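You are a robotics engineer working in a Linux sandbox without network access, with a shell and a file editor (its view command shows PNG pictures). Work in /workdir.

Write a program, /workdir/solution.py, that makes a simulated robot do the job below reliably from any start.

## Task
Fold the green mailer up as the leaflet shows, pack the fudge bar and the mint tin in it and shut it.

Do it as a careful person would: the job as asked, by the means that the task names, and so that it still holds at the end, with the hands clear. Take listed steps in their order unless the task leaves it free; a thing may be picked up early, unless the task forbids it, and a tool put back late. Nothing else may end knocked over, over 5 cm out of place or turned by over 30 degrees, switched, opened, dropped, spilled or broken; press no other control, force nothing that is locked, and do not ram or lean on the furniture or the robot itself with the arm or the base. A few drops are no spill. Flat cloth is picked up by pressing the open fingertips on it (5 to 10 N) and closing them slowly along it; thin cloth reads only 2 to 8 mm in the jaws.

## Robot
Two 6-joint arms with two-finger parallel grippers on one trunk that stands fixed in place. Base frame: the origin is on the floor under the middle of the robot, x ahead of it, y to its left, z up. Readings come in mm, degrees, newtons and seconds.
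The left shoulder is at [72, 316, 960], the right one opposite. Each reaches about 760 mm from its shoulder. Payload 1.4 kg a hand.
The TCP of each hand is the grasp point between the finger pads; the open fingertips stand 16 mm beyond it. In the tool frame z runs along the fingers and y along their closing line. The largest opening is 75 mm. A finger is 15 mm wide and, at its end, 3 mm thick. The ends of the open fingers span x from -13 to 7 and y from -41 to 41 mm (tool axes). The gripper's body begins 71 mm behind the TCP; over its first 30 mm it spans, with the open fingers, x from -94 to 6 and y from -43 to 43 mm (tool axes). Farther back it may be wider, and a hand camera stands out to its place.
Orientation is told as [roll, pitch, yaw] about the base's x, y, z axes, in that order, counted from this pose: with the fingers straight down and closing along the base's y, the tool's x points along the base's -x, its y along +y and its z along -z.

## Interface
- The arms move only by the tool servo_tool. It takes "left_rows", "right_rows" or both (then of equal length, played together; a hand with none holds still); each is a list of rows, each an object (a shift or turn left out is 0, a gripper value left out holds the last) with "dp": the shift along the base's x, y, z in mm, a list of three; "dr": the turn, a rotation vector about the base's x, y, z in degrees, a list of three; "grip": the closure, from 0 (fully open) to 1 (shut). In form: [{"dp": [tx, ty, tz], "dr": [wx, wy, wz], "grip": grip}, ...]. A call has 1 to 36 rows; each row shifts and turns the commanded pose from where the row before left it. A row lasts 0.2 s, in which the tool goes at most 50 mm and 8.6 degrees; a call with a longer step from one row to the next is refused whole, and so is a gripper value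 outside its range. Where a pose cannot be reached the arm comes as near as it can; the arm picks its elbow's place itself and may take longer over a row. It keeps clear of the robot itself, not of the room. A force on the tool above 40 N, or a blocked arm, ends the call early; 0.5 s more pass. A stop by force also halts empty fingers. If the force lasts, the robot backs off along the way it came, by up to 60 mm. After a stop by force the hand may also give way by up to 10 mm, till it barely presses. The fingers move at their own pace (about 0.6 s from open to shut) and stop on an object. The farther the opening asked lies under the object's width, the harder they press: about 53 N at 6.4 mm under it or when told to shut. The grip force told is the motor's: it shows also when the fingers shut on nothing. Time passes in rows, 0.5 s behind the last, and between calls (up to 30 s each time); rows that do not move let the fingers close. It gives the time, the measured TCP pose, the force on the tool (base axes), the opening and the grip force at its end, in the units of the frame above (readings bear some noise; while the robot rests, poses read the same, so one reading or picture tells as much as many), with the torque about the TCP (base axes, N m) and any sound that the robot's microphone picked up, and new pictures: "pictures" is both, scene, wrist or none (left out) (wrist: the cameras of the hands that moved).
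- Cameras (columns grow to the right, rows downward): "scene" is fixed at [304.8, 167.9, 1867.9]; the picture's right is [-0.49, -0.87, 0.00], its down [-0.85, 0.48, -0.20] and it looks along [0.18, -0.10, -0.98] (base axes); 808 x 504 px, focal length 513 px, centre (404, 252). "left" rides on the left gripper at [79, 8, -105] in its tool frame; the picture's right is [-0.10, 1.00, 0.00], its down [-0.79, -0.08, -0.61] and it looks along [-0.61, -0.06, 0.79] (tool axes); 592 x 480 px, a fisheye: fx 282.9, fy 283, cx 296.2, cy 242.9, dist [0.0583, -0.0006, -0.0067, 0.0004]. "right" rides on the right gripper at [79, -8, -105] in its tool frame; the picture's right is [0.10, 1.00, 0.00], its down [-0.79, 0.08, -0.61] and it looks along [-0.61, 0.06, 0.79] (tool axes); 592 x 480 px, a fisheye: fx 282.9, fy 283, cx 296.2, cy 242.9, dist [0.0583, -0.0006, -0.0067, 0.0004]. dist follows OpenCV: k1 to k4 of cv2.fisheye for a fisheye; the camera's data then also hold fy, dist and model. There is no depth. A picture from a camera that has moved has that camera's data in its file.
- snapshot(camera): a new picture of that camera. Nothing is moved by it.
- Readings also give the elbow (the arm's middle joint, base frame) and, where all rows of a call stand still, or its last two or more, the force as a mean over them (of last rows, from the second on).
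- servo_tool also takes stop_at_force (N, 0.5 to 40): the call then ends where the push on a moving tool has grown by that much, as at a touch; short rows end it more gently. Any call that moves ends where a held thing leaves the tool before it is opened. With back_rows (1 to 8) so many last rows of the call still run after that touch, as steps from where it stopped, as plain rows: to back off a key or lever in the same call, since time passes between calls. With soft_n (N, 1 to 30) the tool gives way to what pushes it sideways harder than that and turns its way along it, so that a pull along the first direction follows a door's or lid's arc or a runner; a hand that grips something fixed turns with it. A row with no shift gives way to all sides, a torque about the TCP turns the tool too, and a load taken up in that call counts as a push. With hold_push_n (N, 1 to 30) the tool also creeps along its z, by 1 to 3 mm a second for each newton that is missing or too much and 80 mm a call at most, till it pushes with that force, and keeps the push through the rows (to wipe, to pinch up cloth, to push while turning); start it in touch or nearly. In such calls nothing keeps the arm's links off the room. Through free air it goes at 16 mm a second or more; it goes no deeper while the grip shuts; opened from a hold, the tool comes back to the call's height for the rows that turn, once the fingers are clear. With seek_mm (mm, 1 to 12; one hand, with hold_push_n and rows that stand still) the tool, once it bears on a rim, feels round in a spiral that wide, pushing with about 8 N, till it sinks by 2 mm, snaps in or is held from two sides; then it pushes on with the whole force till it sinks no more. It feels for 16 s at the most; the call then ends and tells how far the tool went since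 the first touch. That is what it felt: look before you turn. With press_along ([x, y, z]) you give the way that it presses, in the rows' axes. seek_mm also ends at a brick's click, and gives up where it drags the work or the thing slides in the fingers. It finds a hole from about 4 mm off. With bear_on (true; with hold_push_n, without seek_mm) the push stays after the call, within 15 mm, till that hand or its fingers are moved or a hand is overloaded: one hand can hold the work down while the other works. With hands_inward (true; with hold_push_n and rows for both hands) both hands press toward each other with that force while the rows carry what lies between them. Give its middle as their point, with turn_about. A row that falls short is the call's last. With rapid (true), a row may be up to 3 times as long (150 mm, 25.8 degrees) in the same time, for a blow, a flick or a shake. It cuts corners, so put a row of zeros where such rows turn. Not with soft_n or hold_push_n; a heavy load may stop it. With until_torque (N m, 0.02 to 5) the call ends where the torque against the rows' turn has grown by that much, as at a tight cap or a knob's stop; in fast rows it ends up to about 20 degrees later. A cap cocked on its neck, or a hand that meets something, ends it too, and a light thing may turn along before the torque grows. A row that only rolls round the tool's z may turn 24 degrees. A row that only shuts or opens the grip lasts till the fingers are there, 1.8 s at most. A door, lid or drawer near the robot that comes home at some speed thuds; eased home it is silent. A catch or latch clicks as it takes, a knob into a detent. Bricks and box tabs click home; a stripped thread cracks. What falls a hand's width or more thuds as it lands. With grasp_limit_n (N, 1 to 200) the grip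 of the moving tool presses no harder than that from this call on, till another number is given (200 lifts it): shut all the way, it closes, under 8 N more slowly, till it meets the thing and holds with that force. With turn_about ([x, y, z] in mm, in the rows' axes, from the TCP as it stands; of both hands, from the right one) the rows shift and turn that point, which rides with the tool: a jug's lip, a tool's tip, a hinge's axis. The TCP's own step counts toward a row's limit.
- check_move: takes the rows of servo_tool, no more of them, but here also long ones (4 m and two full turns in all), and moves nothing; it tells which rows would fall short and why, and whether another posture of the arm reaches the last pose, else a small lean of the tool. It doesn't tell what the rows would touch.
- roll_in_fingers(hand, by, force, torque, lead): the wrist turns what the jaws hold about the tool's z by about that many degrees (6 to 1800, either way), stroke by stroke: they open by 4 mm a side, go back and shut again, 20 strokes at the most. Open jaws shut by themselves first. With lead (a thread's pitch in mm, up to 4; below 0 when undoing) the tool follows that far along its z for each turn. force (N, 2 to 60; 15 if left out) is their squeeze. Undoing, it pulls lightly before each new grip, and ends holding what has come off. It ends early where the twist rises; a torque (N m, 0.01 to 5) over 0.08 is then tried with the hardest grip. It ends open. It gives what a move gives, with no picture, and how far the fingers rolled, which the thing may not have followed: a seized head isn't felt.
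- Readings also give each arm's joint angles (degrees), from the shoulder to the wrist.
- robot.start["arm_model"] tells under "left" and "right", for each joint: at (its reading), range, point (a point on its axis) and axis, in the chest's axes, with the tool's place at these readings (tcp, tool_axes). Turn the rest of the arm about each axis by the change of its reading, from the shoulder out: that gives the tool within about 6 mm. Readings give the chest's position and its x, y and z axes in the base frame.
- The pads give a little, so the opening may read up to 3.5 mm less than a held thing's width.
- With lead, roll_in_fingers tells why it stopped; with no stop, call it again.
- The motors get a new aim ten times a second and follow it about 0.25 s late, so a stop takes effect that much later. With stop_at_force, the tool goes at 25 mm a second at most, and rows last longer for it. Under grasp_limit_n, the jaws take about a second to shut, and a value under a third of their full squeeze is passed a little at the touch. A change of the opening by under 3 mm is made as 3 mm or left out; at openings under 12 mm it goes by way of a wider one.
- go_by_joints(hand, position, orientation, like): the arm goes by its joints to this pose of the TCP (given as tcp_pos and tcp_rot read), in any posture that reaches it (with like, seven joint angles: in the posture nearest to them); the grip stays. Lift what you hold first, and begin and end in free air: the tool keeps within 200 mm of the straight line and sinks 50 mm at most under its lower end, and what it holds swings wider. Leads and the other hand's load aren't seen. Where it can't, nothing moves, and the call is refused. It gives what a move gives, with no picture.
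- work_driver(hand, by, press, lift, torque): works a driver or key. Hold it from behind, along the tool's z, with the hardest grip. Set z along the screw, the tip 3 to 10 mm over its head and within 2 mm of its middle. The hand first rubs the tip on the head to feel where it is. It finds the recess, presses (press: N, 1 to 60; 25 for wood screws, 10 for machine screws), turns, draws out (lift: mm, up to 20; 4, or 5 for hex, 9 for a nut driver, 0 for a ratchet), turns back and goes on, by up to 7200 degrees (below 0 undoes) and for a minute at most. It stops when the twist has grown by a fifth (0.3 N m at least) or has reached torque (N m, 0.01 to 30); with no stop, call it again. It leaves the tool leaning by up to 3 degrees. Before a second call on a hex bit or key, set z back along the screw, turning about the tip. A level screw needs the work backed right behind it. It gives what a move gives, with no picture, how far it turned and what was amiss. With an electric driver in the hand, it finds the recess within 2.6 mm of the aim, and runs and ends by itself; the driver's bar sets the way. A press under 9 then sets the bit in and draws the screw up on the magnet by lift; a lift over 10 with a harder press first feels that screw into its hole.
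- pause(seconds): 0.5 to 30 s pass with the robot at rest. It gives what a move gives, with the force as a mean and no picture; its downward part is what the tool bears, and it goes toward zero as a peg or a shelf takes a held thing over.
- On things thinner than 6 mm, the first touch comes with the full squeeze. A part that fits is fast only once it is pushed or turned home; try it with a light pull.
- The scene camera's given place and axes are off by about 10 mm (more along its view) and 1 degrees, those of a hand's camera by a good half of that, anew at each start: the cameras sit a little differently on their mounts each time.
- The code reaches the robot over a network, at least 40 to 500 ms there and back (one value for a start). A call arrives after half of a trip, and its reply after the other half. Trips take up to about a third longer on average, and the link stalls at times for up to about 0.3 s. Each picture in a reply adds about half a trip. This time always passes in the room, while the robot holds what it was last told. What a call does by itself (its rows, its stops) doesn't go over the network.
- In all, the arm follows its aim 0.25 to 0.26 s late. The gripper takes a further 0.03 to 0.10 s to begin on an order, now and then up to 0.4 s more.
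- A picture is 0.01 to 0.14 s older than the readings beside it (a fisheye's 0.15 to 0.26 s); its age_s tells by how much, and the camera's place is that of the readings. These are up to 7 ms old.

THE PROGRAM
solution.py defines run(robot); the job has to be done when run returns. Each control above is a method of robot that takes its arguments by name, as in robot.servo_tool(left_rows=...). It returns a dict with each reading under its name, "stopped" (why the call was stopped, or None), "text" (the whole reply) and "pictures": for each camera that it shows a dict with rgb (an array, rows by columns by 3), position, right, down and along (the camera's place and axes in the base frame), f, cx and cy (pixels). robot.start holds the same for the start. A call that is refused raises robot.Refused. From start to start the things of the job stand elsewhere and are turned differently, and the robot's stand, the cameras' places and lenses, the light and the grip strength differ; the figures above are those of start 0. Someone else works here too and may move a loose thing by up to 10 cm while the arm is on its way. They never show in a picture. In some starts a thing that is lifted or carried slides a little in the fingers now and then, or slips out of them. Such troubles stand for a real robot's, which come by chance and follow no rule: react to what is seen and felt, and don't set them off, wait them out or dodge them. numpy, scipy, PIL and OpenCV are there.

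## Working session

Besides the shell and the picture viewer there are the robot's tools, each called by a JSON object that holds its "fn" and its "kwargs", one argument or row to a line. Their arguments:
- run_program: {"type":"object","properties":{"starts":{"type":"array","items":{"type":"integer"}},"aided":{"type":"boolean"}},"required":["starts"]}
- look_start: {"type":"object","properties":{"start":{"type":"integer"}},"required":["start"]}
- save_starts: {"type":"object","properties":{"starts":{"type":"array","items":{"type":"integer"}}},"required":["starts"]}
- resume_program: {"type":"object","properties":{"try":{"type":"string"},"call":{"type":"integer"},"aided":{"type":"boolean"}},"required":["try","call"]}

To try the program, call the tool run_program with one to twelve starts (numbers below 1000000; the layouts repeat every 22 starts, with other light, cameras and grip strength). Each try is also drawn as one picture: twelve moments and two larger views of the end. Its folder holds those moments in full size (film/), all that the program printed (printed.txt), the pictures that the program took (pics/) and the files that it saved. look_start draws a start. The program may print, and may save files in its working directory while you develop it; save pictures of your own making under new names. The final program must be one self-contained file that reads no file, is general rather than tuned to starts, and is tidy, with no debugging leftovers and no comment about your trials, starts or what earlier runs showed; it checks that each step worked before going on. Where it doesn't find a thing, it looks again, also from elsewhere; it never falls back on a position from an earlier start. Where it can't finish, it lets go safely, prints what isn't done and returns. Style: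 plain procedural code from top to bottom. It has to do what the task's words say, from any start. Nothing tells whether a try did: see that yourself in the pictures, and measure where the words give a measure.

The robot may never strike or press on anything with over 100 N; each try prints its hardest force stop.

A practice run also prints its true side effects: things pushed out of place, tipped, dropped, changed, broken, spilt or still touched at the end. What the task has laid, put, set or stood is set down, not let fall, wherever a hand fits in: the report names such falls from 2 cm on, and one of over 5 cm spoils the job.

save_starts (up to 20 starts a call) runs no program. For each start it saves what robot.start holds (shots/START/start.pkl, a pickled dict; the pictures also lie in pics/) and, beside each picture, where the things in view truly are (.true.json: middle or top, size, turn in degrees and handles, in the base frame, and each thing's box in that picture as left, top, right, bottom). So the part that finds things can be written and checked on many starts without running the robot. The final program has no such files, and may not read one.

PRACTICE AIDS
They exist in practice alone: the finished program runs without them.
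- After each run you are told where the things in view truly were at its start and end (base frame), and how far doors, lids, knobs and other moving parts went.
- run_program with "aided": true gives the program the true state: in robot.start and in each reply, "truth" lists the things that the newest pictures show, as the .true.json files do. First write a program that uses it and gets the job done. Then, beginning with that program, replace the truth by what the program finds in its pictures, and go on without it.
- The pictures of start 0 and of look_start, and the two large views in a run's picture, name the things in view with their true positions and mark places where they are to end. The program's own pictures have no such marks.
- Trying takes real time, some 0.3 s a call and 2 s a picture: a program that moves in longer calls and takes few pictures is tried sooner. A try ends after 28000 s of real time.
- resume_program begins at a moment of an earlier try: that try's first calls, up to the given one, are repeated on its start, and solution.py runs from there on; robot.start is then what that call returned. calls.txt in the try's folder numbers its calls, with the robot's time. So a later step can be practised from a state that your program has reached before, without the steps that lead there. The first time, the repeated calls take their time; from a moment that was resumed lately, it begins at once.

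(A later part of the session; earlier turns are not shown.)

```bash
cd /workdir && grep -n -B22 -A12 "force on the tool" runs/088_start51/log.txt | cut -c1-230 | head -60; cat dev/parts/70_walls.py
```

```text
85-102 rock_floor_up:1215 l @-24,105,31 e1,0,2 F1,-0,0 w0.3/0 
86-103 rock_floor_up:1215 l @-25,109,0 e-0,4,-4 F2,-1,17 w0.0/0 
87-104 lift_edge:1087 r @-27,-114,29 e-2,-2,2 F-2,-0,-0 w40.0/0 
88-105 lift_edge:1088 r @-28,-114,3 e-3,-2,1 F0,-2,6 w40.0/0 
89-106 lift_edge:1089 r @-30,-96,3 e-5,3,1 F-4,-9,0 w40.6/3 l @-27,106,1 e-2,1,-4 F1,5,17 w0.0/0 
90-107 lift_edge:1090 r @-29,-74,85 e-4,3,3 F-0,-7,0 w40.3/2 l @-26,106,1 e-1,1,-3 F1,4,17 w0.0/0 box430,-31,-2/z28,t28 F=6 B=28 
91-108 lift_edge:1091 r @-25,-114,89 e0,1,-2 F3,2,-0 w40.0/0 l @-26,107,1 e-1,2,-4 F1,1,18 w0.0/0 box429,-38,-2/z6,t6 F=0 B=6 
92-109 start_front_wall:1223 r @-24,-109,2 e1,-4,-2 F-2,-2,1 w0.0/34 
93-110 start_front_wall:1224 l @-26,105,32 e-1,-0,-2 F-0,-0,-1 w0.3/0 
94-111 start_front_wall:1226 l @-24,13,31 e1,1,2 F-3,2,0 w0.3/0 
95-112 start_front_wall:1227 l @-24,13,1 e1,1,-3 F1,0,17 w0.0/0 box429,-38,-2/z1,t0 F=14 
96-113 start_front_wall:1228 r @-23,-88,36 e2,1,-0 F1,-3,-3 w0.0/34 l @-24,12,2 e1,-0,-2 F-1,2,16 w0.0/0 F=50 
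97-114 start_front_wall:1229 r @-27,-137,66 e-2,-1,-4 F-3,1,1 w0.0/35 l @-24,12,1 e1,0,-3 F2,1,19 w0.0/0 box429,-38,-2 F=23 
98-115 start_front_wall:1230 l @-26,13,50 e-1,1,-4 F-5,3,-1 w0.3/0 box429,-38,-2/z1,t0 
99-116 looks:929 l @-146,360,190 e2,-2,0 F2,-0,0 w0.3/0 box429,-37,-2/z7,t6 
100-117 looks:929 r @-122,-297,189 e1,1,-1 F0,1,0 w0.0/34 
101-120 LOCATE n=3 cpu2 424,-35,-3 err -0.7,-0.2,-0.3 F=25/23 B=8/6 floor=8/-99  share 0.86 
102-== s06 call 120 t=243
103--- 6 folding the back wall up
104-121 fold_back_wall:1237 l @-25,307,41 e0,-0,1 F0,-0,0 w0.3/0 
105-122 fold_back_wall:1239 r @-23,-36,32 e2,-1,1 F0,0,2 w0.0/34 
106-123 fold_back_wall:1239 r @-27,-38,1 e-2,-3,-4 F-1,0,20 w0.0/33 box429,-38,-2 
107:124 fold_back_wall:1241 l @-24,287,3 e1,16,-2 F-0,-1,0 w0.3/0 box429,-38,-2/z2,t2 stopped in row 5 (left hand): the force on the tool passed its limit at 40 N (th stops so far: 1, the hardest at 40 N
108:PRINT While folding the back wall up: a move was cut short: stopped in row 5 (left hand): the force on the tool passed its limit at 40 N (the readings are from after the stop); the commanded pose is now the measured one.
109-125 draw_back:511 r @-28,-95,89 e-2,-5,-12 F-1,-0,-0 w0.0/34 box429,-37,-2/z6,t6  stops so far: 1, the hardest at 40 N
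110-126 draw_back:511 l @-24,340,97 e-1,-1,-1 F-0,-1,-2 w0.3/0  stops so far: 1, the hardest at 40 N
111-129 withdraw:531 r @-120,-299,189 e1,2,-1 F1,0,-0 w0.0/34  stops so far: 1, the hardest at 40 N
112-130 withdraw:531 l @-150,360,189 e-0,1,-1 F-0,0,-0 w0.3/0  stops so far: 1, the hardest at 40 N
113-133 LOCATE n=3 cpu2 425,-35,-3 err 0.1,0.2,-0.3 F=29/22 B=-1/6 L=1/-0 lbe=-1/0 lfe=5/0 rbe=-1/0 rfe=6/0  share 0.79 
114-134 fold_back_wall:1237 l @-26,307,40 e-1,0,0 F-1,-1,1 w0.3/0  stops so far: 1, the hardest at 40 N
115-135 fold_back_wall:1239 r @-25,-36,31 e0,-1,1 F-5,-0,2 w0.0/34  stops so far: 1, the hardest at 40 N
116-136 fold_back_wall:1239 r @-28,-37,1 e-3,-2,-4 F-0,-1,19 w0.0/34 box429,-38,-2  stops so far: 1, the hardest at 40 N
117-137 fold_back_wall:1241 l @-24,276,3 e1,4,-2 F3,3,0 w0.3/0  stops so far: 1, the hardest at 40 N
118-138 fold_back_wall:1242 l @-26,61,213 e-1,0,-1 F2,0,0 w0.3/0 r @-28,-36,1 e-3,-1,-4 F-1,-1,19 w0.0/34 B=81 L=11 T=3  stops so far: 1, the hardest at 40 N
119-139 fold_back_wall:1243 l @-26,210,45 e-1,3,-0 F-2,-0,1 w0.3/0 r @-28,-37,2 e-3,-2,-4 F0,1,18 w0.0/33 B=36 L=1 T=1  stops so far: 1, the hardest at 40 N
120-140 fold_back_wall:1244 l @-26,97,35 e-1,1,-1 F2,1,0 w0.3/0 r @-28,-37,2 e-3,-2,-4 F0,0,17 w0.0/34 box429,-39,-3 B=44  stops so far: 1, the hardest at 40 N
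# ---------------------------------------------------------------- the front and back walls

def hands_by_side():
    """The hands on the front's side and on the lid's side."""
    return ("right", "left") if cos(box.place[2]) > 0 else ("left", "right")


def working_line(farther=0.0):
    """The u of the line on which the hands work at the sideways mailer, or of one so much farther from the robot."""
    return np.sign(cos(box.place[2])) * (np.clip(375 - box.place[0], -25, 12) + farther)


def across(hand, u, v, toward, back=0.0):
    """Stops in the plane across the crease at v; `toward` is 1 for the lid's side and -1 for the front's."""
    return flap_frame(on_box(u, v, 0), box.place[2] + 90 * toward, SIDE[hand], back)


def holding(hand, u, v, lean, back=0.0, force=18):
    """Stops that press on the flat card with the wrist leaning to the hand's own side."""
    return hold_stops(on_box(u, v, CARD), tool_axes(wrap(4 * box.place[2]) / 4, SIDE[hand] * lean, back), force)


def rock_floor_up():
    """Hold the back wall down and lift the front edge, so that the back crease keeps the blank off the table."""
    (front, back), u = hands_by_side(), working_line()
    hold_down(back, holding(back, u, 105, 25, force=20))
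    lift_edge(front, lift_stops(across(front, u, FLOOR_V, -1), FRONT_EDGE + FLOOR_V, 30))


def start_front_wall():
    rock_floor_up()
    (front, back), u = hands_by_side(), working_line()
    at = across(front, u, -FLOOR_V, -1)
    move(front, [at(WALL + 20, 30, 50, 0), at(WALL + 14, 5, 50, 0), at(WALL - 15, 4, 50, 0)], 100)
    let_up(back)
    stops = holding(back, u, 12, 20)
    move(back, stops[:1])
    move(back, stops[1:], 50)
    work(front, [pushing(at, a, 47, 6) for a in (25, 50)], 100, hold=0.6)
    work(front, [at(80, 25, 50, 0), at(80, 70, 50, 0)], 100)
    let_up(back, 50)
    box.folds.update(floor=3, front=24, back=6)


def fold_back_wall():
    (front, back), u = hands_by_side(), working_line()
    at, length = across(back, u, FLOOR_V, 1), TUCK_EDGE - FLOOR_V
    travel(back, at(length + 20, 40, 50, 0))
    hold = holding(front, u, -35, 51, force=22)
    hold_down(front, hold)
    box.folds["floor"] = 0
    move(back, [at(length + 14, 5, 50, 0), at(length - 16, 5, 50, 0)])
    work(back, [pushing(at, a, 212, 1.5) for a in (15, 30, 45, 60, 75, 90)], 180, hold=1.2)
    work(back, [pushing(at, a, 212, 0, tilt) for a, tilt in ((70, 50), (50, 52), (32, 60))] + [at(150, 45, 68, 0)], 200)
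    work(back, [pushing(at, 45, 52, 0, 68)], 120)
    swing(back, [pushing(at, a, 53, 7, 78 - a / 5) for a in (60, 78, 96, 112, 126, 139)])
    forward = on_box(0, -1, 0) - on_box(0, 0, 0)
    bear_down(back, 4 * forward - vec(0, 0, 13))
    aside = stop(hold[1][0] + vec(0, 0, 8) - 175 * hold[1][1][:, 2], hold[1][1])
    move(front, [hold[1], aside], 150)
    for wait in (0.4, 0.4, 7):
        bear_down(back, 5 * forward - vec(0, 0, 21), wait)
    move(back, [pushing(at, 140, 48, 0, 48, 6), pushing(at, 130, 48, 0, 50, 2)], 60)
    move(front, [stop(hold[1][0] + vec(0, 0, 10), hold[1][1]), hold[2]], 120)
    work(back, [pushing(at, a, 48, 0, 60) for a in (115, 98, 80)] + [at(70, 60, 50, 0)], 100)
    at = across(back, u, FLOOR_V, 1, 45)
    work(back, [at(70, 255, 10, 0), at(-65, 255, 5, 0), at(-65, 208, 5, 0)], 200, 40)
    work(back, [at(30, 208, 5, 0)], 100, hold=0.4)
    work(back, [at(-55, 190, 5, 0)], 100)
    let_up(front, 50)
    box.folds["back"] = 80


def fold_front_wall():
    front, back = hands_by_side()
    at = across(front, working_line(45), -FLOOR_V, -1)
    travel(front, at(WALL + 25, 55, 58, 0))
    hold_down(back, roomy(back, [holding(back, working_line(-2), 12, 3, tilt) for tilt in (26, 22, 18)]))
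    move(front, [at(WALL + 14, 4, 58, 0), at(WALL - 15, 4, 58, 0)], 100)
    swing(front, [pushing(at, a, 49, 7, 56 + a / 16) for a in (25, 45, 63, 81, 98, 113, 127)])
    work(front, [pushing(at, 141, 49, 10, 64, 2)], 60, hold=5)
    work(front, [pushing(at, a, 47, 0, 58) for a in (120, 95, 70)] + [at(75, 60, 50, 0)], 100)
    let_up(back, 80)
    box.folds["front"] = 80


def turn_box():
    """Take the mailer by its front wall and turn that toward the robot."""
    hand, u, goal = hands_by_side()[1], working_line(-15), facing_place()
    way = np.linspace(box.place, vec(*goal[:2], box.place[2] + wrap(goal[2] - box.place[2])), 9)

    def grasp(angle, place, height=0.0, above=0.0, opening=None):
        axes = tool_axes(place[2] + 90 + 90 * SIDE[hand], SIDE[hand] * (angle - 90), 24)
        point = placed(place, vec(u, -FLOOR_V - 38 * cos(angle), 38 * sin(angle) + height))
        return stop(point - above * axes[:, 2], axes, opening)

    stops = roomy(hand, [[grasp(angle, box.place, 0, 42, 50), grasp(angle, box.place),
                          *(grasp(angle, place, 3) for place in way),
                          grasp(angle, goal), grasp(angle, goal, 0, 45)] for angle in (86, 90, 95)])
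    travel(hand, stops[0])
    move(hand, stops[1:2], 100)
    grip_card(hand, 15)
    move(hand, stops[2:-1], 100, 40)
    set_opening(hand, 50)
    move(hand, stops[-1:], 100)
    box.place = goal
```

```bash
cd /workdir && grep -n -A48 "^-- 14" runs/088_start52/log.txt | cut -c1-200; cat dev/parts/75_items.py
```

```text
280:-- 14 packing the mint tin
281-294 carry:1547 r @440,-34,60 e0,2,3 F0,1,0 w69.9/0 mint284,-402,1,0,0 
282-295 PREGRASP mint tin 290,-405,1 was 352,-441,-0 true 295,-403,1
283-PRINT While packing the mint tin: the mint tin is no longer where it was.
284-296 draw_back:511 r @441,-76,164 e1,-1,-3 F-1,1,-1 w69.9/0 
285-298 withdraw:531 r @330,-102,190 e-0,0,-0 F-1,0,-2 w37.8/0 
286-301 LOCATE n=3 cpu1 397,-3,-91 err 0.9,-0.9,0.1 L=1/1 fudg 402,32,-1 err 4.3,1.7,0.1 mint 293,-402,1 err -1.6,1.1,-0.4 share 0.87 
287-302 carry:1547 r @401,-99,57 e1,1,2 F-0,-1,0 w69.7/0 
288-303 PREGRASP mint tin 286,-404,1 was 293,-402,1 true 295,-403,1
289-304 carry:1553 r @403,-105,7 e-0,1,2 F1,-1,1 w69.7/0 
290-305 carry:1554 r @403,-106,6 e-1,1,0 F-0,-0,-1 w47.7/11 
291-306 carry:1558 r @321,-43,21 e61,-46,-0 F1,-3,1 w27.9/0 mint287,-386,7,0,0 stopped in row 6 (right hand): the held thing left the tool; the commanded pose 
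292-PRINT While packing the mint tin: a move was cut short: stopped in row 6 (right hand): the held thing left the tool; the commanded pose is now the measured one.
293-307 draw_back:511 l @-331,-110,258 e0,0,-1 F-0,-0,-2 w0.0/0 
294-308 draw_back:511 r @323,-27,135 e1,-1,-3 F-0,-0,-1 w0.0/40 
295-311 withdraw:531 l @-332,-112,190 e-1,-0,-0 F0,1,1 w0.0/0 
296-312 withdraw:531 r @330,-102,191 e1,-0,1 F-1,1,1 w0.0/40 
297-315 LOCATE n=3 cpu1 397,-2,-91 err 0.8,-0.2,-0.0 L=1/1 fudg 399,33,-1 err 1.2,2.2,0.3 mint 297,-387,6 err -0.7,-0.4,-0.8 share 0.96 
298-316 carry:1547 r @386,-97,53 e-1,-3,-2 F-1,-3,0 w69.6/0 
299-317 PREGRASP mint tin 290,-388,6 was 297,-387,6 true 298,-387,7
300-318 carry:1553 r @387,-101,8 e-1,1,2 F-1,-0,1 w69.6/0 
301-319 carry:1554 r @387,-103,6 e-1,-1,1 F-0,1,0 w47.7/11 mint288,-385,6,0,0 
302-320 carry:1558 r @263,4,21 e3,2,-0 F1,-5,-0 w47.7/11 mint395,-264,-1,16,0 
303-321 carry:1559 r @263,4,21 e3,2,2 F1,-1,-0 w47.7/11 
304-322 carry:1563 r @262,4,5 e2,1,0 F1,-0,1 w47.7/11 mint394,-263,-1,0,0 
305-323 carry:1564 r @262,3,5 e2,0,-0 F0,0,0 w54.7/0 
306-324 carry:1565 r @262,1,38 e2,-1,-3 F-0,1,-1 w54.7/0 
307-325 looks:929 r @329,-100,191 e-1,2,1 F-1,5,2 w29.8/0 
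308-328 LOCATE n=3 cpu2 397,-2,-91 err 1.3,-0.4,-0.3 L=1/1 fudg 399,32,-1 err 1.1,2.1,0.3 mint 405,-264,-0 err 0.4,-0.2,0.6 share 0.92 
309-329 carry:1547 r @260,17,58 e-1,1,1 F0,-0,0 w70.0/0 
310-330 PREGRASP mint tin 401,-265,-1 was 405,-264,-0 true 405,-264,-1
311-331 carry:1553 r @261,13,8 e-1,1,1 F-0,0,0 w70.0/0 
312-332 carry:1554 r @261,12,8 e-1,0,1 F0,-0,-0 w47.7/10 mint395,-263,-1,0,0 
313-333 carry:1558 r @34,6,104 e2,-1,-1 F5,-3,-1 w47.7/9 mint390,-35,-1,95,1 
314-334 carry:1559 r @31,7,24 e-1,0,0 F-0,-0,0 w47.7/9 mint392,-33,-1,14,1 
315-335 carry:1563 r @32,6,12 e0,-1,2 F2,-1,6 w47.7/9 mint392,-33,-1,3,0 
316-336 carry:1564 r @33,5,9 e1,-2,-1 F1,-1,2 w54.7/0 
317-337 carry:1565 r @32,6,101 e0,-1,-4 F3,-2,-1 w54.7/0 box386,-2,-91 mint391,-35,0,3,0 
318-338 looks:929 r @330,-101,190 e-0,-1,0 F-1,4,1 w15.8/0 
319-341 LOCATE n=3 cpu2 396,-2,-91 err 0.4,0.2,0.1 L=1/1 fudg 399,32,-0 err 1.1,1.6,0.6 mint 400,-33,0 err -0.5,2.3,-0.1 share 0.96 
320-== s15 call 341 t=675
321--- 15 folding the right wing
322-342 grip_tuck:1652 l @-64,52,251 e-2,-1,-0 F-1,-2,-0 w50.1/0 
323-343 grip_tuck:1653 l @-11,55,205 e-1,0,3 F-1,-0,1 w50.1/0 
324-344 grip_card:1036 l @-10,54,201 e-0,0,-0 F-0,1,0 w2.4/28 
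325-345 fold_wing:1676 l @-10,55,200 e0,0,-1 F-1,2,6 w2.4/28 
326-346 fold_wing:1677 r @167,112,130 e0,-1,-0 F0,-2,-0 w62.4/0 
327-347 fold_wing:1678 r @124,110,127 e-1,0,-3 F1,2,1 w62.4/0 
328-348 fold_wing:1679 r @121,80,123 e-5,-2,-4 F1,-1,1 w62.2/0 l @-11,57,199 e-1,2,-2 F-1,-4,5 w2.4/29 box386,-1,-91 rw=21 mint391,-35,-1,3,0 
# ---------------------------------------------------------------- the fudge bar and the mint tin

SQUEEZE = {"fudge bar": 5, "mint tin": 10}
PACKING_TILT = 35
PARKING_TILTS = (-15, 0, 18, 35, 48)


def on_item(place, back, height=0.0, opening=None):
    """The stop at which a hand has an item between its fingers, with the hand's bulge along the item."""
    return stop(placed(place, vec(back / 12, 0, 4 + abs(back) / 12 + height)), tool_axes(place[2], 0, back), opening)


def plan_carry(place, way, backs):
    """The hand, the turn and the tilt with which an item at `place` can be carried along the way, or None."""
    options = []
    for hand in HANDS:
        for back in backs:
            for turn in (0, 180):
                start = place + vec(0, 0, turn)
                stops = [on_item(start, back, 50, 70), on_item(start, back)]
                stops += [on_item(point, back, height) for point, height in [(start, 16)] + way]
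                options.append((min(elbow_room(hand, stops), 50) - abs(back - 25) / 10, hand, turn, back))
    room, *choice = max(options)
    return choice if room > 8 else None


def carry(name, way, backs):
    """Pick an item up, and set it down at the end of the way, a list of (place, height).  If it meets something
    there, it is taken back."""
    choice = plan_carry(rig.items[name], way, backs)
    if choice is None:
        raise Failed(f"no hand can take the {name}")
    hand, turn, back = choice
    start = rig.items[name] + vec(0, 0, turn)
    travel(hand, on_item(start, back, 50, 70), hold=0.4)
    seen = fit_item(name, take_views(hand))
    change = None if seen is None else vec(*(seen - start)[:2], wrap(2 * (seen[2] - start[2])) / 2)
    if change is None or np.linalg.norm(change) > 25:
        raise Failed(f"the {name} is no longer where it was")
    start = start + change
    move(hand, [on_item(start, back, 30), on_item(start, back)], 60, hold=0.2)
    set_opening(hand, 0, 2, grasp_limit_n=SQUEEZE[name])
    if not 42 < width_now(hand) < 54:
        raise Failed(f"the {hand} hand hasn't got the {name}")
    goal, floor = way[-1]
    move(hand, [on_item(place, back, height) for place, height in [(start, 16)] + way[:-1]], 130, 40)
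    move(hand, [on_item(goal, back, floor + 14)], 70, hold=0.2)
    if lag(hand) > 16:
        move(hand, [on_item(place, back, height) for place, height in way[-2::-1] + [(start, 16)]], 130, 40)
        goal, floor = start, 0
    move(hand, [stop(*on_item(goal, back, floor)[:3], (0, 0, -2))], 30, hold=0.2)
    set_opening(hand, 55)
    move(hand, [on_item(goal, back, max(way[-2][1], 36))], 80)
    rig.items[name] = goal


def room_beside_work(name, place):
    """How far an item at this place keeps from where the blank and the low parts of the hands will move."""
    points, xs = item_points(name, place)[:, :2], sorted([sideways_place()[0], facing_place()[0]])
    way = np.vstack([mailer_points(step, box.folds)[::3, :2] for step in way_between(box.place, sideways_place(), 8)])
    x, y = points.T
    from_hands = np.max([np.abs(y) - 362, xs[0] - 60 - x, x - xs[1] - 130], axis=0)
    return min(least_distance(points, np.full(len(points), 15), way, 0), from_hands.min())


def parking_place(name):
    """The place toward the end of the table, on the item's side, that is most out of the way."""
    table, place = rig.table, rig.items[name]
    side, end = (1, table.left - 48) if place[1] > 0 else (-1, -table.right)
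    spots = [vec(x + max(350, table.near + 62), side * min(y, end - 32), 0) for y in (440, 500) for x in (0, 60, 120)]
    spots.sort(key=lambda spot: -(min(room_beside_work(name, spot), 25) // 5))
    return next((spot for spot in spots if plan_carry(place, [(spot, 0)], PARKING_TILTS)), spots[0])


def is_aside(name):
    place = rig.items[name]
    beside = vec(400, np.sign(place[1]) * 170, 0)
    if room_beside_work(name, place) > 0 and plan_carry(place, [(beside, 16)], [PACKING_TILT]):
        return True
    return np.linalg.norm((parking_place(name) - place)[:2]) < 18 and abs(sin(place[2])) < 0.2


def put_aside(name):
    spot = parking_place(name)
    carry(name, [(spot, 16), (spot, 0)], PARKING_TILTS)


def pack(name):
    """Lay an item on the mailer's floor, beside the other one if that is in already.  An item that no hand can take
    in the grip needed for that is laid within easy reach instead."""
    def across_box(place):
        return ((place - box.place) @ yawed(box.place[2]))[0]

    side, floor = np.sign(across_box(rig.items[name])), CARD
    beside = vec(*on_box(side * 165, 4, 0)[:2], box.place[2] + 90)
    for other, place in rig.items.items():
        if other != name and in_mailer(place):
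            side = -np.sign(across_box(place))
            if min(-side * across_box(point) for point in item_points(other, place)) < -4:
                floor += ITEMS[other][2]
    goal = vec(*on_box(side * 31.5, 4, 0)[:2], beside[2])
    way = [(beside, 16), (beside, 98), (goal, 98), (goal, floor)]
    if plan_carry(rig.items[name], way, [PACKING_TILT]):
        carry(name, way, [PACKING_TILT])
    else:
        handy = vec(*on_box(side * 260, 4, 0)[:2], beside[2])
        carry(name, [(handy, 16), (handy, 0)], PARKING_TILTS)
```

```bash
cd /workdir && cat dev/parts/65_slide.py dev/parts/72_ears.py dev/parts/78_lid.py
```

```text
# ---------------------------------------------------------------- laying the blank out

MIDDLE = vec(0, 55, 0)
PRESS_POINTS = [(s * u, v) for s in (-1, 1) for u, v in
                ((190, 0), (125, 0), (110, -88), (110, 88), (55, -88), (45, 250), (95, 185), (40, 175), (0, 0))]


def placed(place, points):
    return points @ yawed(place[2]).T + vec(place[0], place[1], 0)


def way_between(start, goal, steps):
    """Places on the way from start to goal at which the mailer keeps off the leaflet."""
    rim = mailer_points((0, 0, 0), box.folds, "rim")
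    places = []
    for share in np.linspace(0, 1, steps + 1):
        yaw = start[2] + share * wrap(goal[2] - start[2])
        middle = (1 - share) * placed(start, MIDDLE) + share * placed(goal, MIDDLE)
        place = vec(*(middle - yawed(yaw) @ MIDDLE)[:2], yaw)
        place[0] -= max(0, placed(place, rim)[:, 0].max() - rig.table.far + 20) * min(1, 5 * share)
        places.append(place)
    return places


def plan_stroke(way, force):
    """Two fingertips' stops that press on the flat blank, as far apart as can be, and take it along the way."""
    options, obstacles = {hand: [] for hand in HANDS}, obstacle_points()
    for u, v in PRESS_POINTS:
        path = np.array([placed(place, vec(u, v, CARD)) for place in way])
        for hand in HANDS if path[:, 0].min() > rig.table.near + 15 else ():
            arm, axes = rig.arms[hand], tool_axes(0, SIDE[hand] * 20)
            stops = hold_stops(path[0], axes, force)
            stops += [stop(stops[1][0] + b - path[0], axes, 0, 0.6 * force * unit(b - a + 1e-6) - vec(0, 0, force))
                      for a, b in zip(path, path[1:])]
            stops.append(stop(stops[-1][0] + vec(0, 0, 25), axes, 0))
            postures = [posture(hand, place) for place in stops]
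            if all(joints is not None for joints in postures):
                aims = [leaning_in(arm, joints, place[3]) for joints, place in zip(postures, stops)]
                if min(min(2 * joint_margin(arm, aim), self_clearance(hand, aim, 0),
                           least_distance(arm_balls(hand, aim, 0), arm.radii + 12, obstacles, 0)) for aim in aims) > 8:
                    options[hand].append((path[0], stops, aims))
    pairs = [(left, right) for left in options["left"] for right in options["right"] if left[0][1] > right[0][1] + 60]
    for left, right in sorted(pairs, key=lambda pair: -np.linalg.norm(pair[0][0] - pair[1][0])):
        if all(self_clearance("left", a, 0, b) > 14 for a, b in zip(left[2], right[2])):
            return {"left": left[1], "right": right[1]}
    return None


def move_both(stops, speed=80, turn=32, hold=0.0):
    tracks = {hand: straight_track(hand, stops[hand], speed, turn) for hand in stops}
    if None in tracks.values():
        raise Failed("a hand can't reach its path")
    count = max(len(track) for track in tracks.values())
    play({hand: [track[max(0, (i + 1) * len(track) // count - 1)] for i in range(count)]
          + track[-1:] * round(hold / 0.2) for hand, track in tracks.items()})


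def is_at(goal, distance, turn):
    return (abs(wrap(goal[2] - box.place[2])) < turn
            and np.linalg.norm(placed(goal, MIDDLE) - placed(box.place, MIDDLE)) < distance)


def sideways_place():
    """Where the blank lies with its lid toward one hand and its front wall toward the other."""
    x = max(min(400, rig.table.far - SIDE_EDGE - 25), rig.table.near + 95)
    return vec(x, 35, 180) if cos(box.place[2]) < -0.5 else vec(x, np.clip(rig.wall - 550, -55, -35), 0)


def slide_blank():
    """Slide and turn the flat blank by one stroke toward its sideways place, under two fingertips."""
    goal = sideways_place()
    turn, distance = abs(wrap(goal[2] - box.place[2])), np.linalg.norm(placed(goal, MIDDLE) - placed(box.place, MIDDLE))
    beyond = box.place + 1.2 * vec(*(goal - box.place)[:2], wrap(goal[2] - box.place[2]))
    way = way_between(box.place, beyond, int(turn / 3.5 + distance / 12) + 2)
    for count in (14, 10, 7, 4):
        stops = plan_stroke(way[:count + 1], 6)
        if stops:
            break
    else:
        raise Failed("the hands can't reach the blank")
    for hand in sorted(HANDS, key=lambda hand: -self_clearance(hand, posture(hand, stops[hand][0]), 0)):
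        travel(hand, stops[hand][0], hold=0)
    move_both({hand: stops[hand][1:3] for hand in HANDS}, 60)
    move_both({hand: stops[hand][3:-1] for hand in HANDS}, 90)
    move_both({hand: [stop(*pose_now(hand)), stops[hand][-1]] for hand in HANDS}, 150)
    box.place = way[:count + 1][-2]


# ---------------------------------------------------------------- the ears and the side walls

def facing_place():
    """Where the mailer stands with its front wall toward the robot."""
    return vec(max(392, rig.table.near + 68), 0, -90)


def bearing(name, point, folds, axes, force=0.0, gap=4.0):
    """The stop at which shut fingers bear on the outside of a panel, at a point of the flat blank, with these folds."""
    turn, origin = panel_frames(box.place, {**box.folds, **folds})[name]
    return stop(turn @ vec(*point, -gap) + origin, axes, 0, force * turn[:, 2])


def box_axes(hand, lean, back, heading=0.0):
    """Tool axes for the mailer with its lid away from the robot; lean and heading count toward the hand's own side."""
    return tool_axes(box.place[2] + 90 - SIDE[hand] * heading, SIDE[hand] * lean, back)


def on_front_wall(hand, angle=90.0, height=0.0, down=0.0, above=0.0):
    """The stop at which a hand, leaning to its own side, has the middle of the front wall between its fingers.
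    Lifted by `height`, the mailer's far side rises the most."""
    axes = box_axes(hand, angle - 90, 48 + height / 6, -90)
    along = yawed(box.place[2]) @ vec(0, -cos(angle), sin(angle))
    return stop(on_box(SIDE[hand] * 5, -FLOOR_V, 1.5 + height) + (28 + above) * along, axes, None, (0, 0, -down))


def grip_front_wall(hand):
    """Take the front wall, stand it upright, and hold the mailer down by it."""
    angle = min(box.folds["front"], 90)
    travel(hand, stop(*on_front_wall(hand, angle, above=60)[:2], 56))
    move(hand, [on_front_wall(hand, angle)], hold=0.2)
    grip_card(hand, 25)
    if not is_at(facing_place(), 7, 3):
        move(hand, [on_front_wall(hand, angle, 3)])
        box.place = facing_place()
        move(hand, [on_front_wall(hand, angle, 3)], 60, 20)
    move(hand, [on_front_wall(hand, angle, down=6), on_front_wall(hand, down=12)], 60)
    box.folds["front"] = 90


def release_front_wall(hand):
    move(hand, [on_front_wall(hand)])
    set_opening(hand, 36)
    move(hand, [on_front_wall(hand, above=65)], 120)


def has_strayed():
    return len(box.latched) == 2 and box.folds["lid"] < 25 and not is_at(facing_place(), 28, 8)


def put_back():
    """Stand the mailer where it belongs, with the hand that has the most room at its front wall."""
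    ways = {hand: [stop(*on_front_wall(hand, above=above)[:2], 56) for above in (60, 0)] for hand in HANDS}
    hand = max(HANDS, key=lambda hand: elbow_room(hand, ways[hand]))
    grip_front_wall(hand)
    release_front_wall(hand)


def fold_ear(hand, end):
    """Sweep an ear round as far as it goes and hold it there, so that it stays at about a right angle."""
    name, s = f"{hand} {end} ear", SIDE[hand]
    if end == "back":
        point, approach = (s * (EAR_U + 38), FLOOR_V + 18), [on_box(s * 168, 98, 45), on_box(s * 122, 96, 20)]
        tools = (45, 4, 0), (48, -8, 16), (53, -10, 26), (55, -9, 28), (57, -6, 28), (58, -3, 29), (58, 0, 32)
    else:
        point, approach = (s * (EAR_U + 38), -FLOOR_V - 26), [on_box(s * 165, -100, 70), on_box(s * 128, -92, 26)]
        tools = (35, 5), (35, 5), (35, 10), (35, 15), (30, 20), (25, 22), (22, 22)
    axes = [box_axes(hand, *tool) for tool in tools]
    travel(hand, stop(approach[0], axes[0], 0))
    move(hand, [stop(approach[1], axes[0])], 100)
    work(hand, [bearing(name, point, {name: a}, tool, 2.5) for a, tool in zip((0, 25, 50, 75, 100, 120), axes)], 100)
    work(hand, [bearing(name, point, {name: 153 if end == "back" else 135}, axes[-1], 3)], 60, hold=4)
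    work(hand, [bearing(name, point, {name: a}, axes[4]) for a in (110, 80, 55)], 100)
    box.folds[name] = 92


def stand_back_wall(hand):
    """Push the lid from behind, by its wing, till the back wall's ears stand on the floor."""
    s, axes = SIDE[hand], box_axes(hand, 58, 8)

    def behind(u, angle):
        return bearing(hand + " wing", (s * u, 185), {"back": angle, "lid": 0, hand + " wing": 0}, axes, gap=7)

    travel(hand, stop(*behind(172, 60)[:2], 0))
    move(hand, [behind(110, 60), behind(110, 80)], 100)
    move(hand, [behind(110, 100)], 50, hold=0.6)
    move(hand, [behind(110, 86), behind(172, 86)], 100)
    box.folds["back"] = 91


def astride(hand, u, height, opening=None, down=0.0, v=12):
    """The stop at which a hand has its side's doubled wall between the fingers."""
    return stop(on_box(SIDE[hand] * u, v, height), box_axes(hand, 0, 42), opening, (0, 0, -down))


def roll_side_wall(hand):
    """Raise the outer wall, and roll the inner wall over the ears and down into the mailer."""
    s, holder = SIDE[hand], OTHER[hand]

    def crank(outer, roll, radius, v, lean, back, force, opening=0):
        folds = {hand + " outer": outer, hand + " top": roll / 2, hand + " inner": roll / 2}
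        axes = box_axes(hand, lean, back)
        position, _, _, push = bearing(hand + " inner", (s * (163 + radius), v), folds, axes, force, 3)
        return stop(position - s * axes[:, 1] * opening / 2, axes, opening, push)

    low = box_axes(hand, 50, 0)
    travel(hand, stop(on_box(s * (SIDE_EDGE + 20), -25, 35), low, 0))
    move(holder, [on_front_wall(holder, 90), on_front_wall(holder, 90, 24)], 60)
    move(hand, [stop(on_box(s * (SIDE_EDGE + 14), -25, 5), low), stop(on_box(s * (SIDE_EDGE - 9), -25, 5), low)])
    move(holder, [on_front_wall(holder), on_front_wall(holder, down=12)], 60)
    work(hand, [crank(a, 0, 44, v, 50, back, 2)
                for a, v, back in ((15, -15, 0), (35, -8, 8), (55, 0, 18), (75, 6, 28), (92, 10, 36))], 130)
    work(hand, [crank(92, roll, 40, 12, lean, 42, 5, opening)
                for roll, lean, opening in ((25, 35, 0), (45, 18, 0), (65, 5, 30), (80, 0, 66))], 80)
    box.folds.update({f"{hand} {part}": 90 for part in ("outer", "top", "inner", "front ear", "back ear")})
    work(hand, [astride(hand, 85, 62, 66, 6), astride(hand, 85, 42, 58, 8), astride(hand, 85, 24, 46, 4)], 60, hold=0.4)


def raise_rolled_wall(hand):
    """Stand a rolled wall that has sprung open up with the outer finger, and bring the inner finger down on it."""
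    s, name = SIDE[hand], hand + " outer"

    def behind(angle, radius, lean, opening, force=0.0):
        axes = box_axes(hand, lean, 42)
        position, _, _, push = bearing(name, (s * (FLOOR_U + radius), 12), {name: angle}, axes, force, 3)
        return stop(position + s * axes[:, 1] * opening / 2, axes, opening, push)

    travel(hand, behind(35, 100, 42, 66))
    move(hand, [behind(35, 54, 42, 66)])
    work(hand, [behind(angle, 50, 42, 66, 5) for angle in (55, 75, 94)], 60)
    work(hand, [behind(94, 44, 15, 56, 5), behind(92, 26, 0, 38, 2)], 60, hold=0.4)
    box.folds[name] = 90


def press_home(hand):
    """Press on the doubled wall's top with the palm, ever harder, up to a firm push; then ease off."""
    for down in range(12, 37, 4):
        move(hand, [astride(hand, 90, 8, down=down, v=24)], 40, hold=0.2)
        if rig.reply[hand + "_wrist_force"][2] > 26:
            break
    move(hand, [astride(hand, 90, pose_now(hand)[0][2], down=6, v=24)])


def pinch_wall(hand):
    """Pinch the doubled wall till its tabs stand over their slots."""
    set_opening(hand, 0, 1.0, grasp_limit_n=38)
    if width_now(hand) < 7:
        raise Failed(f"the {hand} wall isn't between the fingers")
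    if width_now(hand) > 9.5:
        move(hand, [astride(hand, 90, 34)], 20, hold=0.4)
        move(hand, [astride(hand, 90, 20)], 40)


def slide_down_wall(hand):
    """Grip the pinched wall anew till the grip is light enough to slide on it, and bring the palm down on its top."""
    for _ in range(10):
        set_opening(hand, 14, 0.2)
        set_opening(hand, 0, 1.2, grasp_limit_n=9)
        if width_now(hand) < 9.6 and rig.reply[hand + "_finger_force"] < 19:
            move(hand, [astride(hand, 90, 8, down=4, v=24)], 30)
            if rig.reply[hand + "_finger_force"] < 22:
                return True
            move(hand, [astride(hand, 90, 20)], 60)
    return False


def seat_tabs(hand):
    """Press the doubled wall down through the pinching fingers till its tabs click into their slots."""
    clicks = rig.clicks
    for _ in range(4):
        try:
            pinch_wall(hand)
            is_down = slide_down_wall(hand)
            if is_down:
                press_home(hand)
            if is_down or rig.clicks > clicks:
                set_opening(hand, 16)
                press_home(hand)
        finally:
            if rig.clicks > clicks:
                box.latched.add(hand)
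                box.folds.update(front=90, back=90)
        if hand in box.latched:
            break
        move(hand, [astride(hand, 90, 20)], 60)
    move(hand, [astride(hand, 90, 12, 26, v=22), astride(hand, 90, 30, 36), astride(hand, 90, 95, v=-15)], 100)


def fold_ears(hand):
    grip_front_wall(OTHER[hand])
    for end in ("back", "front"):
        if box.folds[f"{hand} {end} ear"] < 70:
            fold_ear(hand, end)
    rest(hand)
    release_front_wall(OTHER[hand])


def is_latched(hand):
    return hand in box.latched and box.folds[hand + " outer"] > 70


def fold_side_wall(hand):
    grip_front_wall(OTHER[hand])
    if not box.latched:
        stand_back_wall(hand)
    if box.folds[hand + " top"]:
        raise_rolled_wall(hand)
    else:
        roll_side_wall(hand)
    work(hand, [astride(hand, 87, 20, 32, 2), astride(hand, 90, 20, 16)], 20)
    seat_tabs(hand)
    rest(hand)
    release_front_wall(OTHER[hand])


# ---------------------------------------------------------------- the wings, the tuck and the lid

CREASE_MOMENT = 290.0


def from_side(hand, tilt, turn=0.0):
    """Tool axes with the jaws closing along v, the wrist tilted to the hand's own side and turned toward the front."""
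    return rotation(yawed(box.place[2])[:, 0] * turn) @ box_axes(hand, 0, tilt, -90)


def front_finger(hand, point, axes, opening, force=(0, 0, 0)):
    """The stop at which the fingertip on the front's side is at the point."""
    return stop(point - SIDE[hand] * axes[:, 1] * opening / 2, axes, opening, force)


def on_panel(name, point, folds):
    """Where a point of the flat blank is with these folds, and the way that its panel's inside faces."""
    turn, origin = panel_frames(box.place, {**box.folds, **folds})[name]
    return turn @ vec(*point) + origin, turn[:, 2]


def on_tuck(hand, folds=(), opening=None, down=0.0, away=0.0):
    """The stop at which a hand has the tuck between its fingers, with lid and tuck at these folds or as they are."""
    lid, tuck = folds or (box.folds["lid"], box.folds["tuck"])
    axes = from_side(hand, 46, lid + tuck)
    point = on_panel("tuck", (SIDE[hand] * 10, TUCK_V + 27, 1.5), {"lid": lid, "tuck": tuck})[0]
    return stop(point - away * axes[:, 2], axes, opening, down * yawed(box.place[2]) @ vec(0, sin(lid), -cos(lid)))


def grip_tuck(hand):
    travel(hand, *roomy(hand, [[on_tuck(hand, opening=50, away=away)] for away in (72, 60, 50)]))
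    move(hand, [on_tuck(hand)], hold=0.2)
    grip_card(hand, 25)


def release_tuck(hand):
    move(hand, [on_tuck(hand)])
    set_opening(hand, 40)
    move(hand, roomy(hand, [[on_tuck(hand, opening=40, away=away)] for away in (72, 60, 50)]), 100)


def fold_wing(hand):
    """Sweep a wing round with one finger and pinch it flat to the lid, so that it stays at over a right angle."""
    name, s = hand + " wing", SIDE[hand]

    def sweeping(angle, force, radius=44, gap=3):
        point, inward = on_panel(name, (s * (WING_U + radius), LID_V + 60, -gap), {name: angle})
        axes = from_side(hand, 62, box.folds["lid"] + max(0, 8 - angle / 5))
        return front_finger(hand, point, axes, 62, force * inward)

    def astride_lid(u, opening):
        return stop(on_panel("lid", (s * u, LID_V + 60, 3), {})[0], from_side(hand, 62, box.folds["lid"]), opening)

    grip_tuck(OTHER[hand])
    move(OTHER[hand], [on_tuck(OTHER[hand], down=7)], 60)
    travel(hand, sweeping(0, 0, 85, 25))
    move(hand, [sweeping(0, 0, 44, 22)], 100)
    swing(hand, [sweeping(a, 4, gap=6 - a / 30) for a in (15, 38, 60, 82, 104, 124, 142)])
    work(hand, [astride_lid(44, 30)], 50)
    set_opening(hand, 0, 2.6, grasp_limit_n=14)
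    move(hand, [astride_lid(48, 44)], 40, hold=0.4)
    move(hand, [sweeping(a, 0, 35) for a in (130, 110, 90, 60)] + [sweeping(40, 0, 85)], 80)
    box.folds[name] = 98
    rest(hand)
    release_tuck(OTHER[hand])


def clawing(hand, lid, tuck, opening, lid_moment=0.0, tuck_moment=0.0, gap=2):
    """The stop at which the front fingertip bears on the tuck, with the other one behind the lid."""
    folds, crease_axis = {"lid": lid, "tuck": tuck}, yawed(box.place[2])[:, 0]
    point = on_panel("tuck", (SIDE[hand] * 5, TUCK_V + 41, -gap), folds)[0]
    levers = [np.cross(crease_axis, point - on_panel("lid", (0, v, 1.5), folds)[0]) for v in (LID_V, TUCK_V)]
    force = np.linalg.solve(levers + [crease_axis], vec(lid_moment, tuck_moment, 0))
    return front_finger(hand, point, from_side(hand, 66, max(-15, lid - 35)), opening, force)


def raise_lid(hand):
    """Push a half shut lid open again, from under its tuck.  Its crease is the softer for it."""
    def under(lid, u, gap, force=0.0):
        point, inward = on_panel("tuck", (SIDE[hand] * u, TUCK_V + 36, CARD + gap), {"lid": lid})
        return stop(point, from_side(hand, 62, 12), 0, -force * inward)

    start = box.folds["lid"]
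    travel(hand, under(start, 118, 28))
    move(hand, [under(start, 56, 28)] + [under(lid, 56, 16, 3) for lid in np.linspace(start, -22, 6)], hold=1)
    move(hand, [under(5, 56, 24), under(5, 118, 24)])
    box.folds["lid"], box.lid_give = 0, 25


def is_tuck_folded():
    return box.folds["tuck"] > 53 and box.folds["lid"] < 8


def fold_tuck(hand):
    """Hold the mailer down and bend the tuck forward; where the wrist goes no farther, lean the lid back."""
    holder = OTHER[hand]
    hold_down(holder, hold_stops(on_box(SIDE[holder] * 75, -38, 61), box_axes(holder, 64, 10), 12))
    if box.folds["lid"] + box.folds["tuck"] > 74:
        raise_lid(hand)
    else:
        grip_tuck(hand)
        way = (0, 25), (0, 50), (0, 72), (-12, 85), (-25, 99), (-38, 112)
        move(hand, [on_tuck(hand, folds, down=5) for folds in way if folds[1] > box.folds["tuck"]], 60, hold=4)
        move(hand, [on_tuck(hand, folds, down=2) for folds in ((-26, 94), (-15, 77), (-6, 64))], 60)
        box.folds.update(lid=-8, tuck=63)
        release_tuck(hand)
    let_up(holder, 45)


def lead_tuck_in(hand):
    """Claw the tuck round, pinch it to the lid, and lead it in behind the front wall."""
    def leading(lid, opening=None):
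        position, axes, _, _ = clawing(hand, lid, 110, 43)
        return stop(position, axes, opening, (0, 0, -CREASE_MOMENT / (88 * sin(max(lid, 20) + 11))))

    lean, start = box.folds["lid"], min(box.folds["tuck"], 66)
    travel(hand, clawing(hand, lean, start, 62, gap=35))
    move(hand, [clawing(hand, lean, start, 62, gap=7)], 50)
    way = (0.4, start + 2, 80, 60), (0.65, 74, 130, 110), (0.8, 84, 140, 150), (0.9, 95, 140, 185), (1, 108, 160, 230)
    swing(hand, [clawing(hand, lean + share * box.lid_give, tuck, 62, *moments, 7)
                 for share, tuck, *moments in way], 60)
    move(hand, [leading(lean + box.lid_give + 3, 46)], 50)
    set_opening(hand, 0, 1.2, grasp_limit_n=13)
    for lid in np.linspace(lean + box.lid_give + 16, 65, 5):
        if not 22 < width_now(hand) < 54 or lag(hand) > 21:
            set_opening(hand, OPEN)
            move(hand, [clawing(hand, lean + 15, start, OPEN, gap=gap) for gap in (0, 60)], 60)
            box.folds["lid"] = lean + lid / 4
            raise Failed("the tuck has slipped from under the finger")
        move(hand, [leading(lid)], 50)
    set_opening(hand, 62, 0.4)


def shut_lid(hand):
    """Get the tuck in and press the lid home.  A tuck or a wing that has sprung back is folded again instead."""
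    def pressing(lid, turn, down):
        point, axes = on_panel("lid", (0, TUCK_V - 34, -2), {"lid": lid})[0], from_side(hand, 60, turn)
        return stop(point + SIDE[hand] * 31 * axes[:, 1], axes, 62, (0, 0, -down))

    slack_wings = [side for side in HANDS if box.folds[side + " wing"] < 86]
    if box.folds["lid"] + box.folds["tuck"] > 150:
        travel(hand, pressing(box.folds["lid"] - 18, 15, 0))
    elif not is_tuck_folded():
        return fold_tuck(hand)
    elif slack_wings:
        return fold_wing(slack_wings[0])
    else:
        lead_tuck_in(hand)
    move(hand, [pressing(73, 15, 4)], 60)
    move(hand, [pressing(80, 0, 5), pressing(90, 0, 12)], 30, hold=1)
    move(hand, [pressing(90, 0, 0)])
    let_up(hand, 80)
    box.folds.update(lid=90, tuck=90)
```

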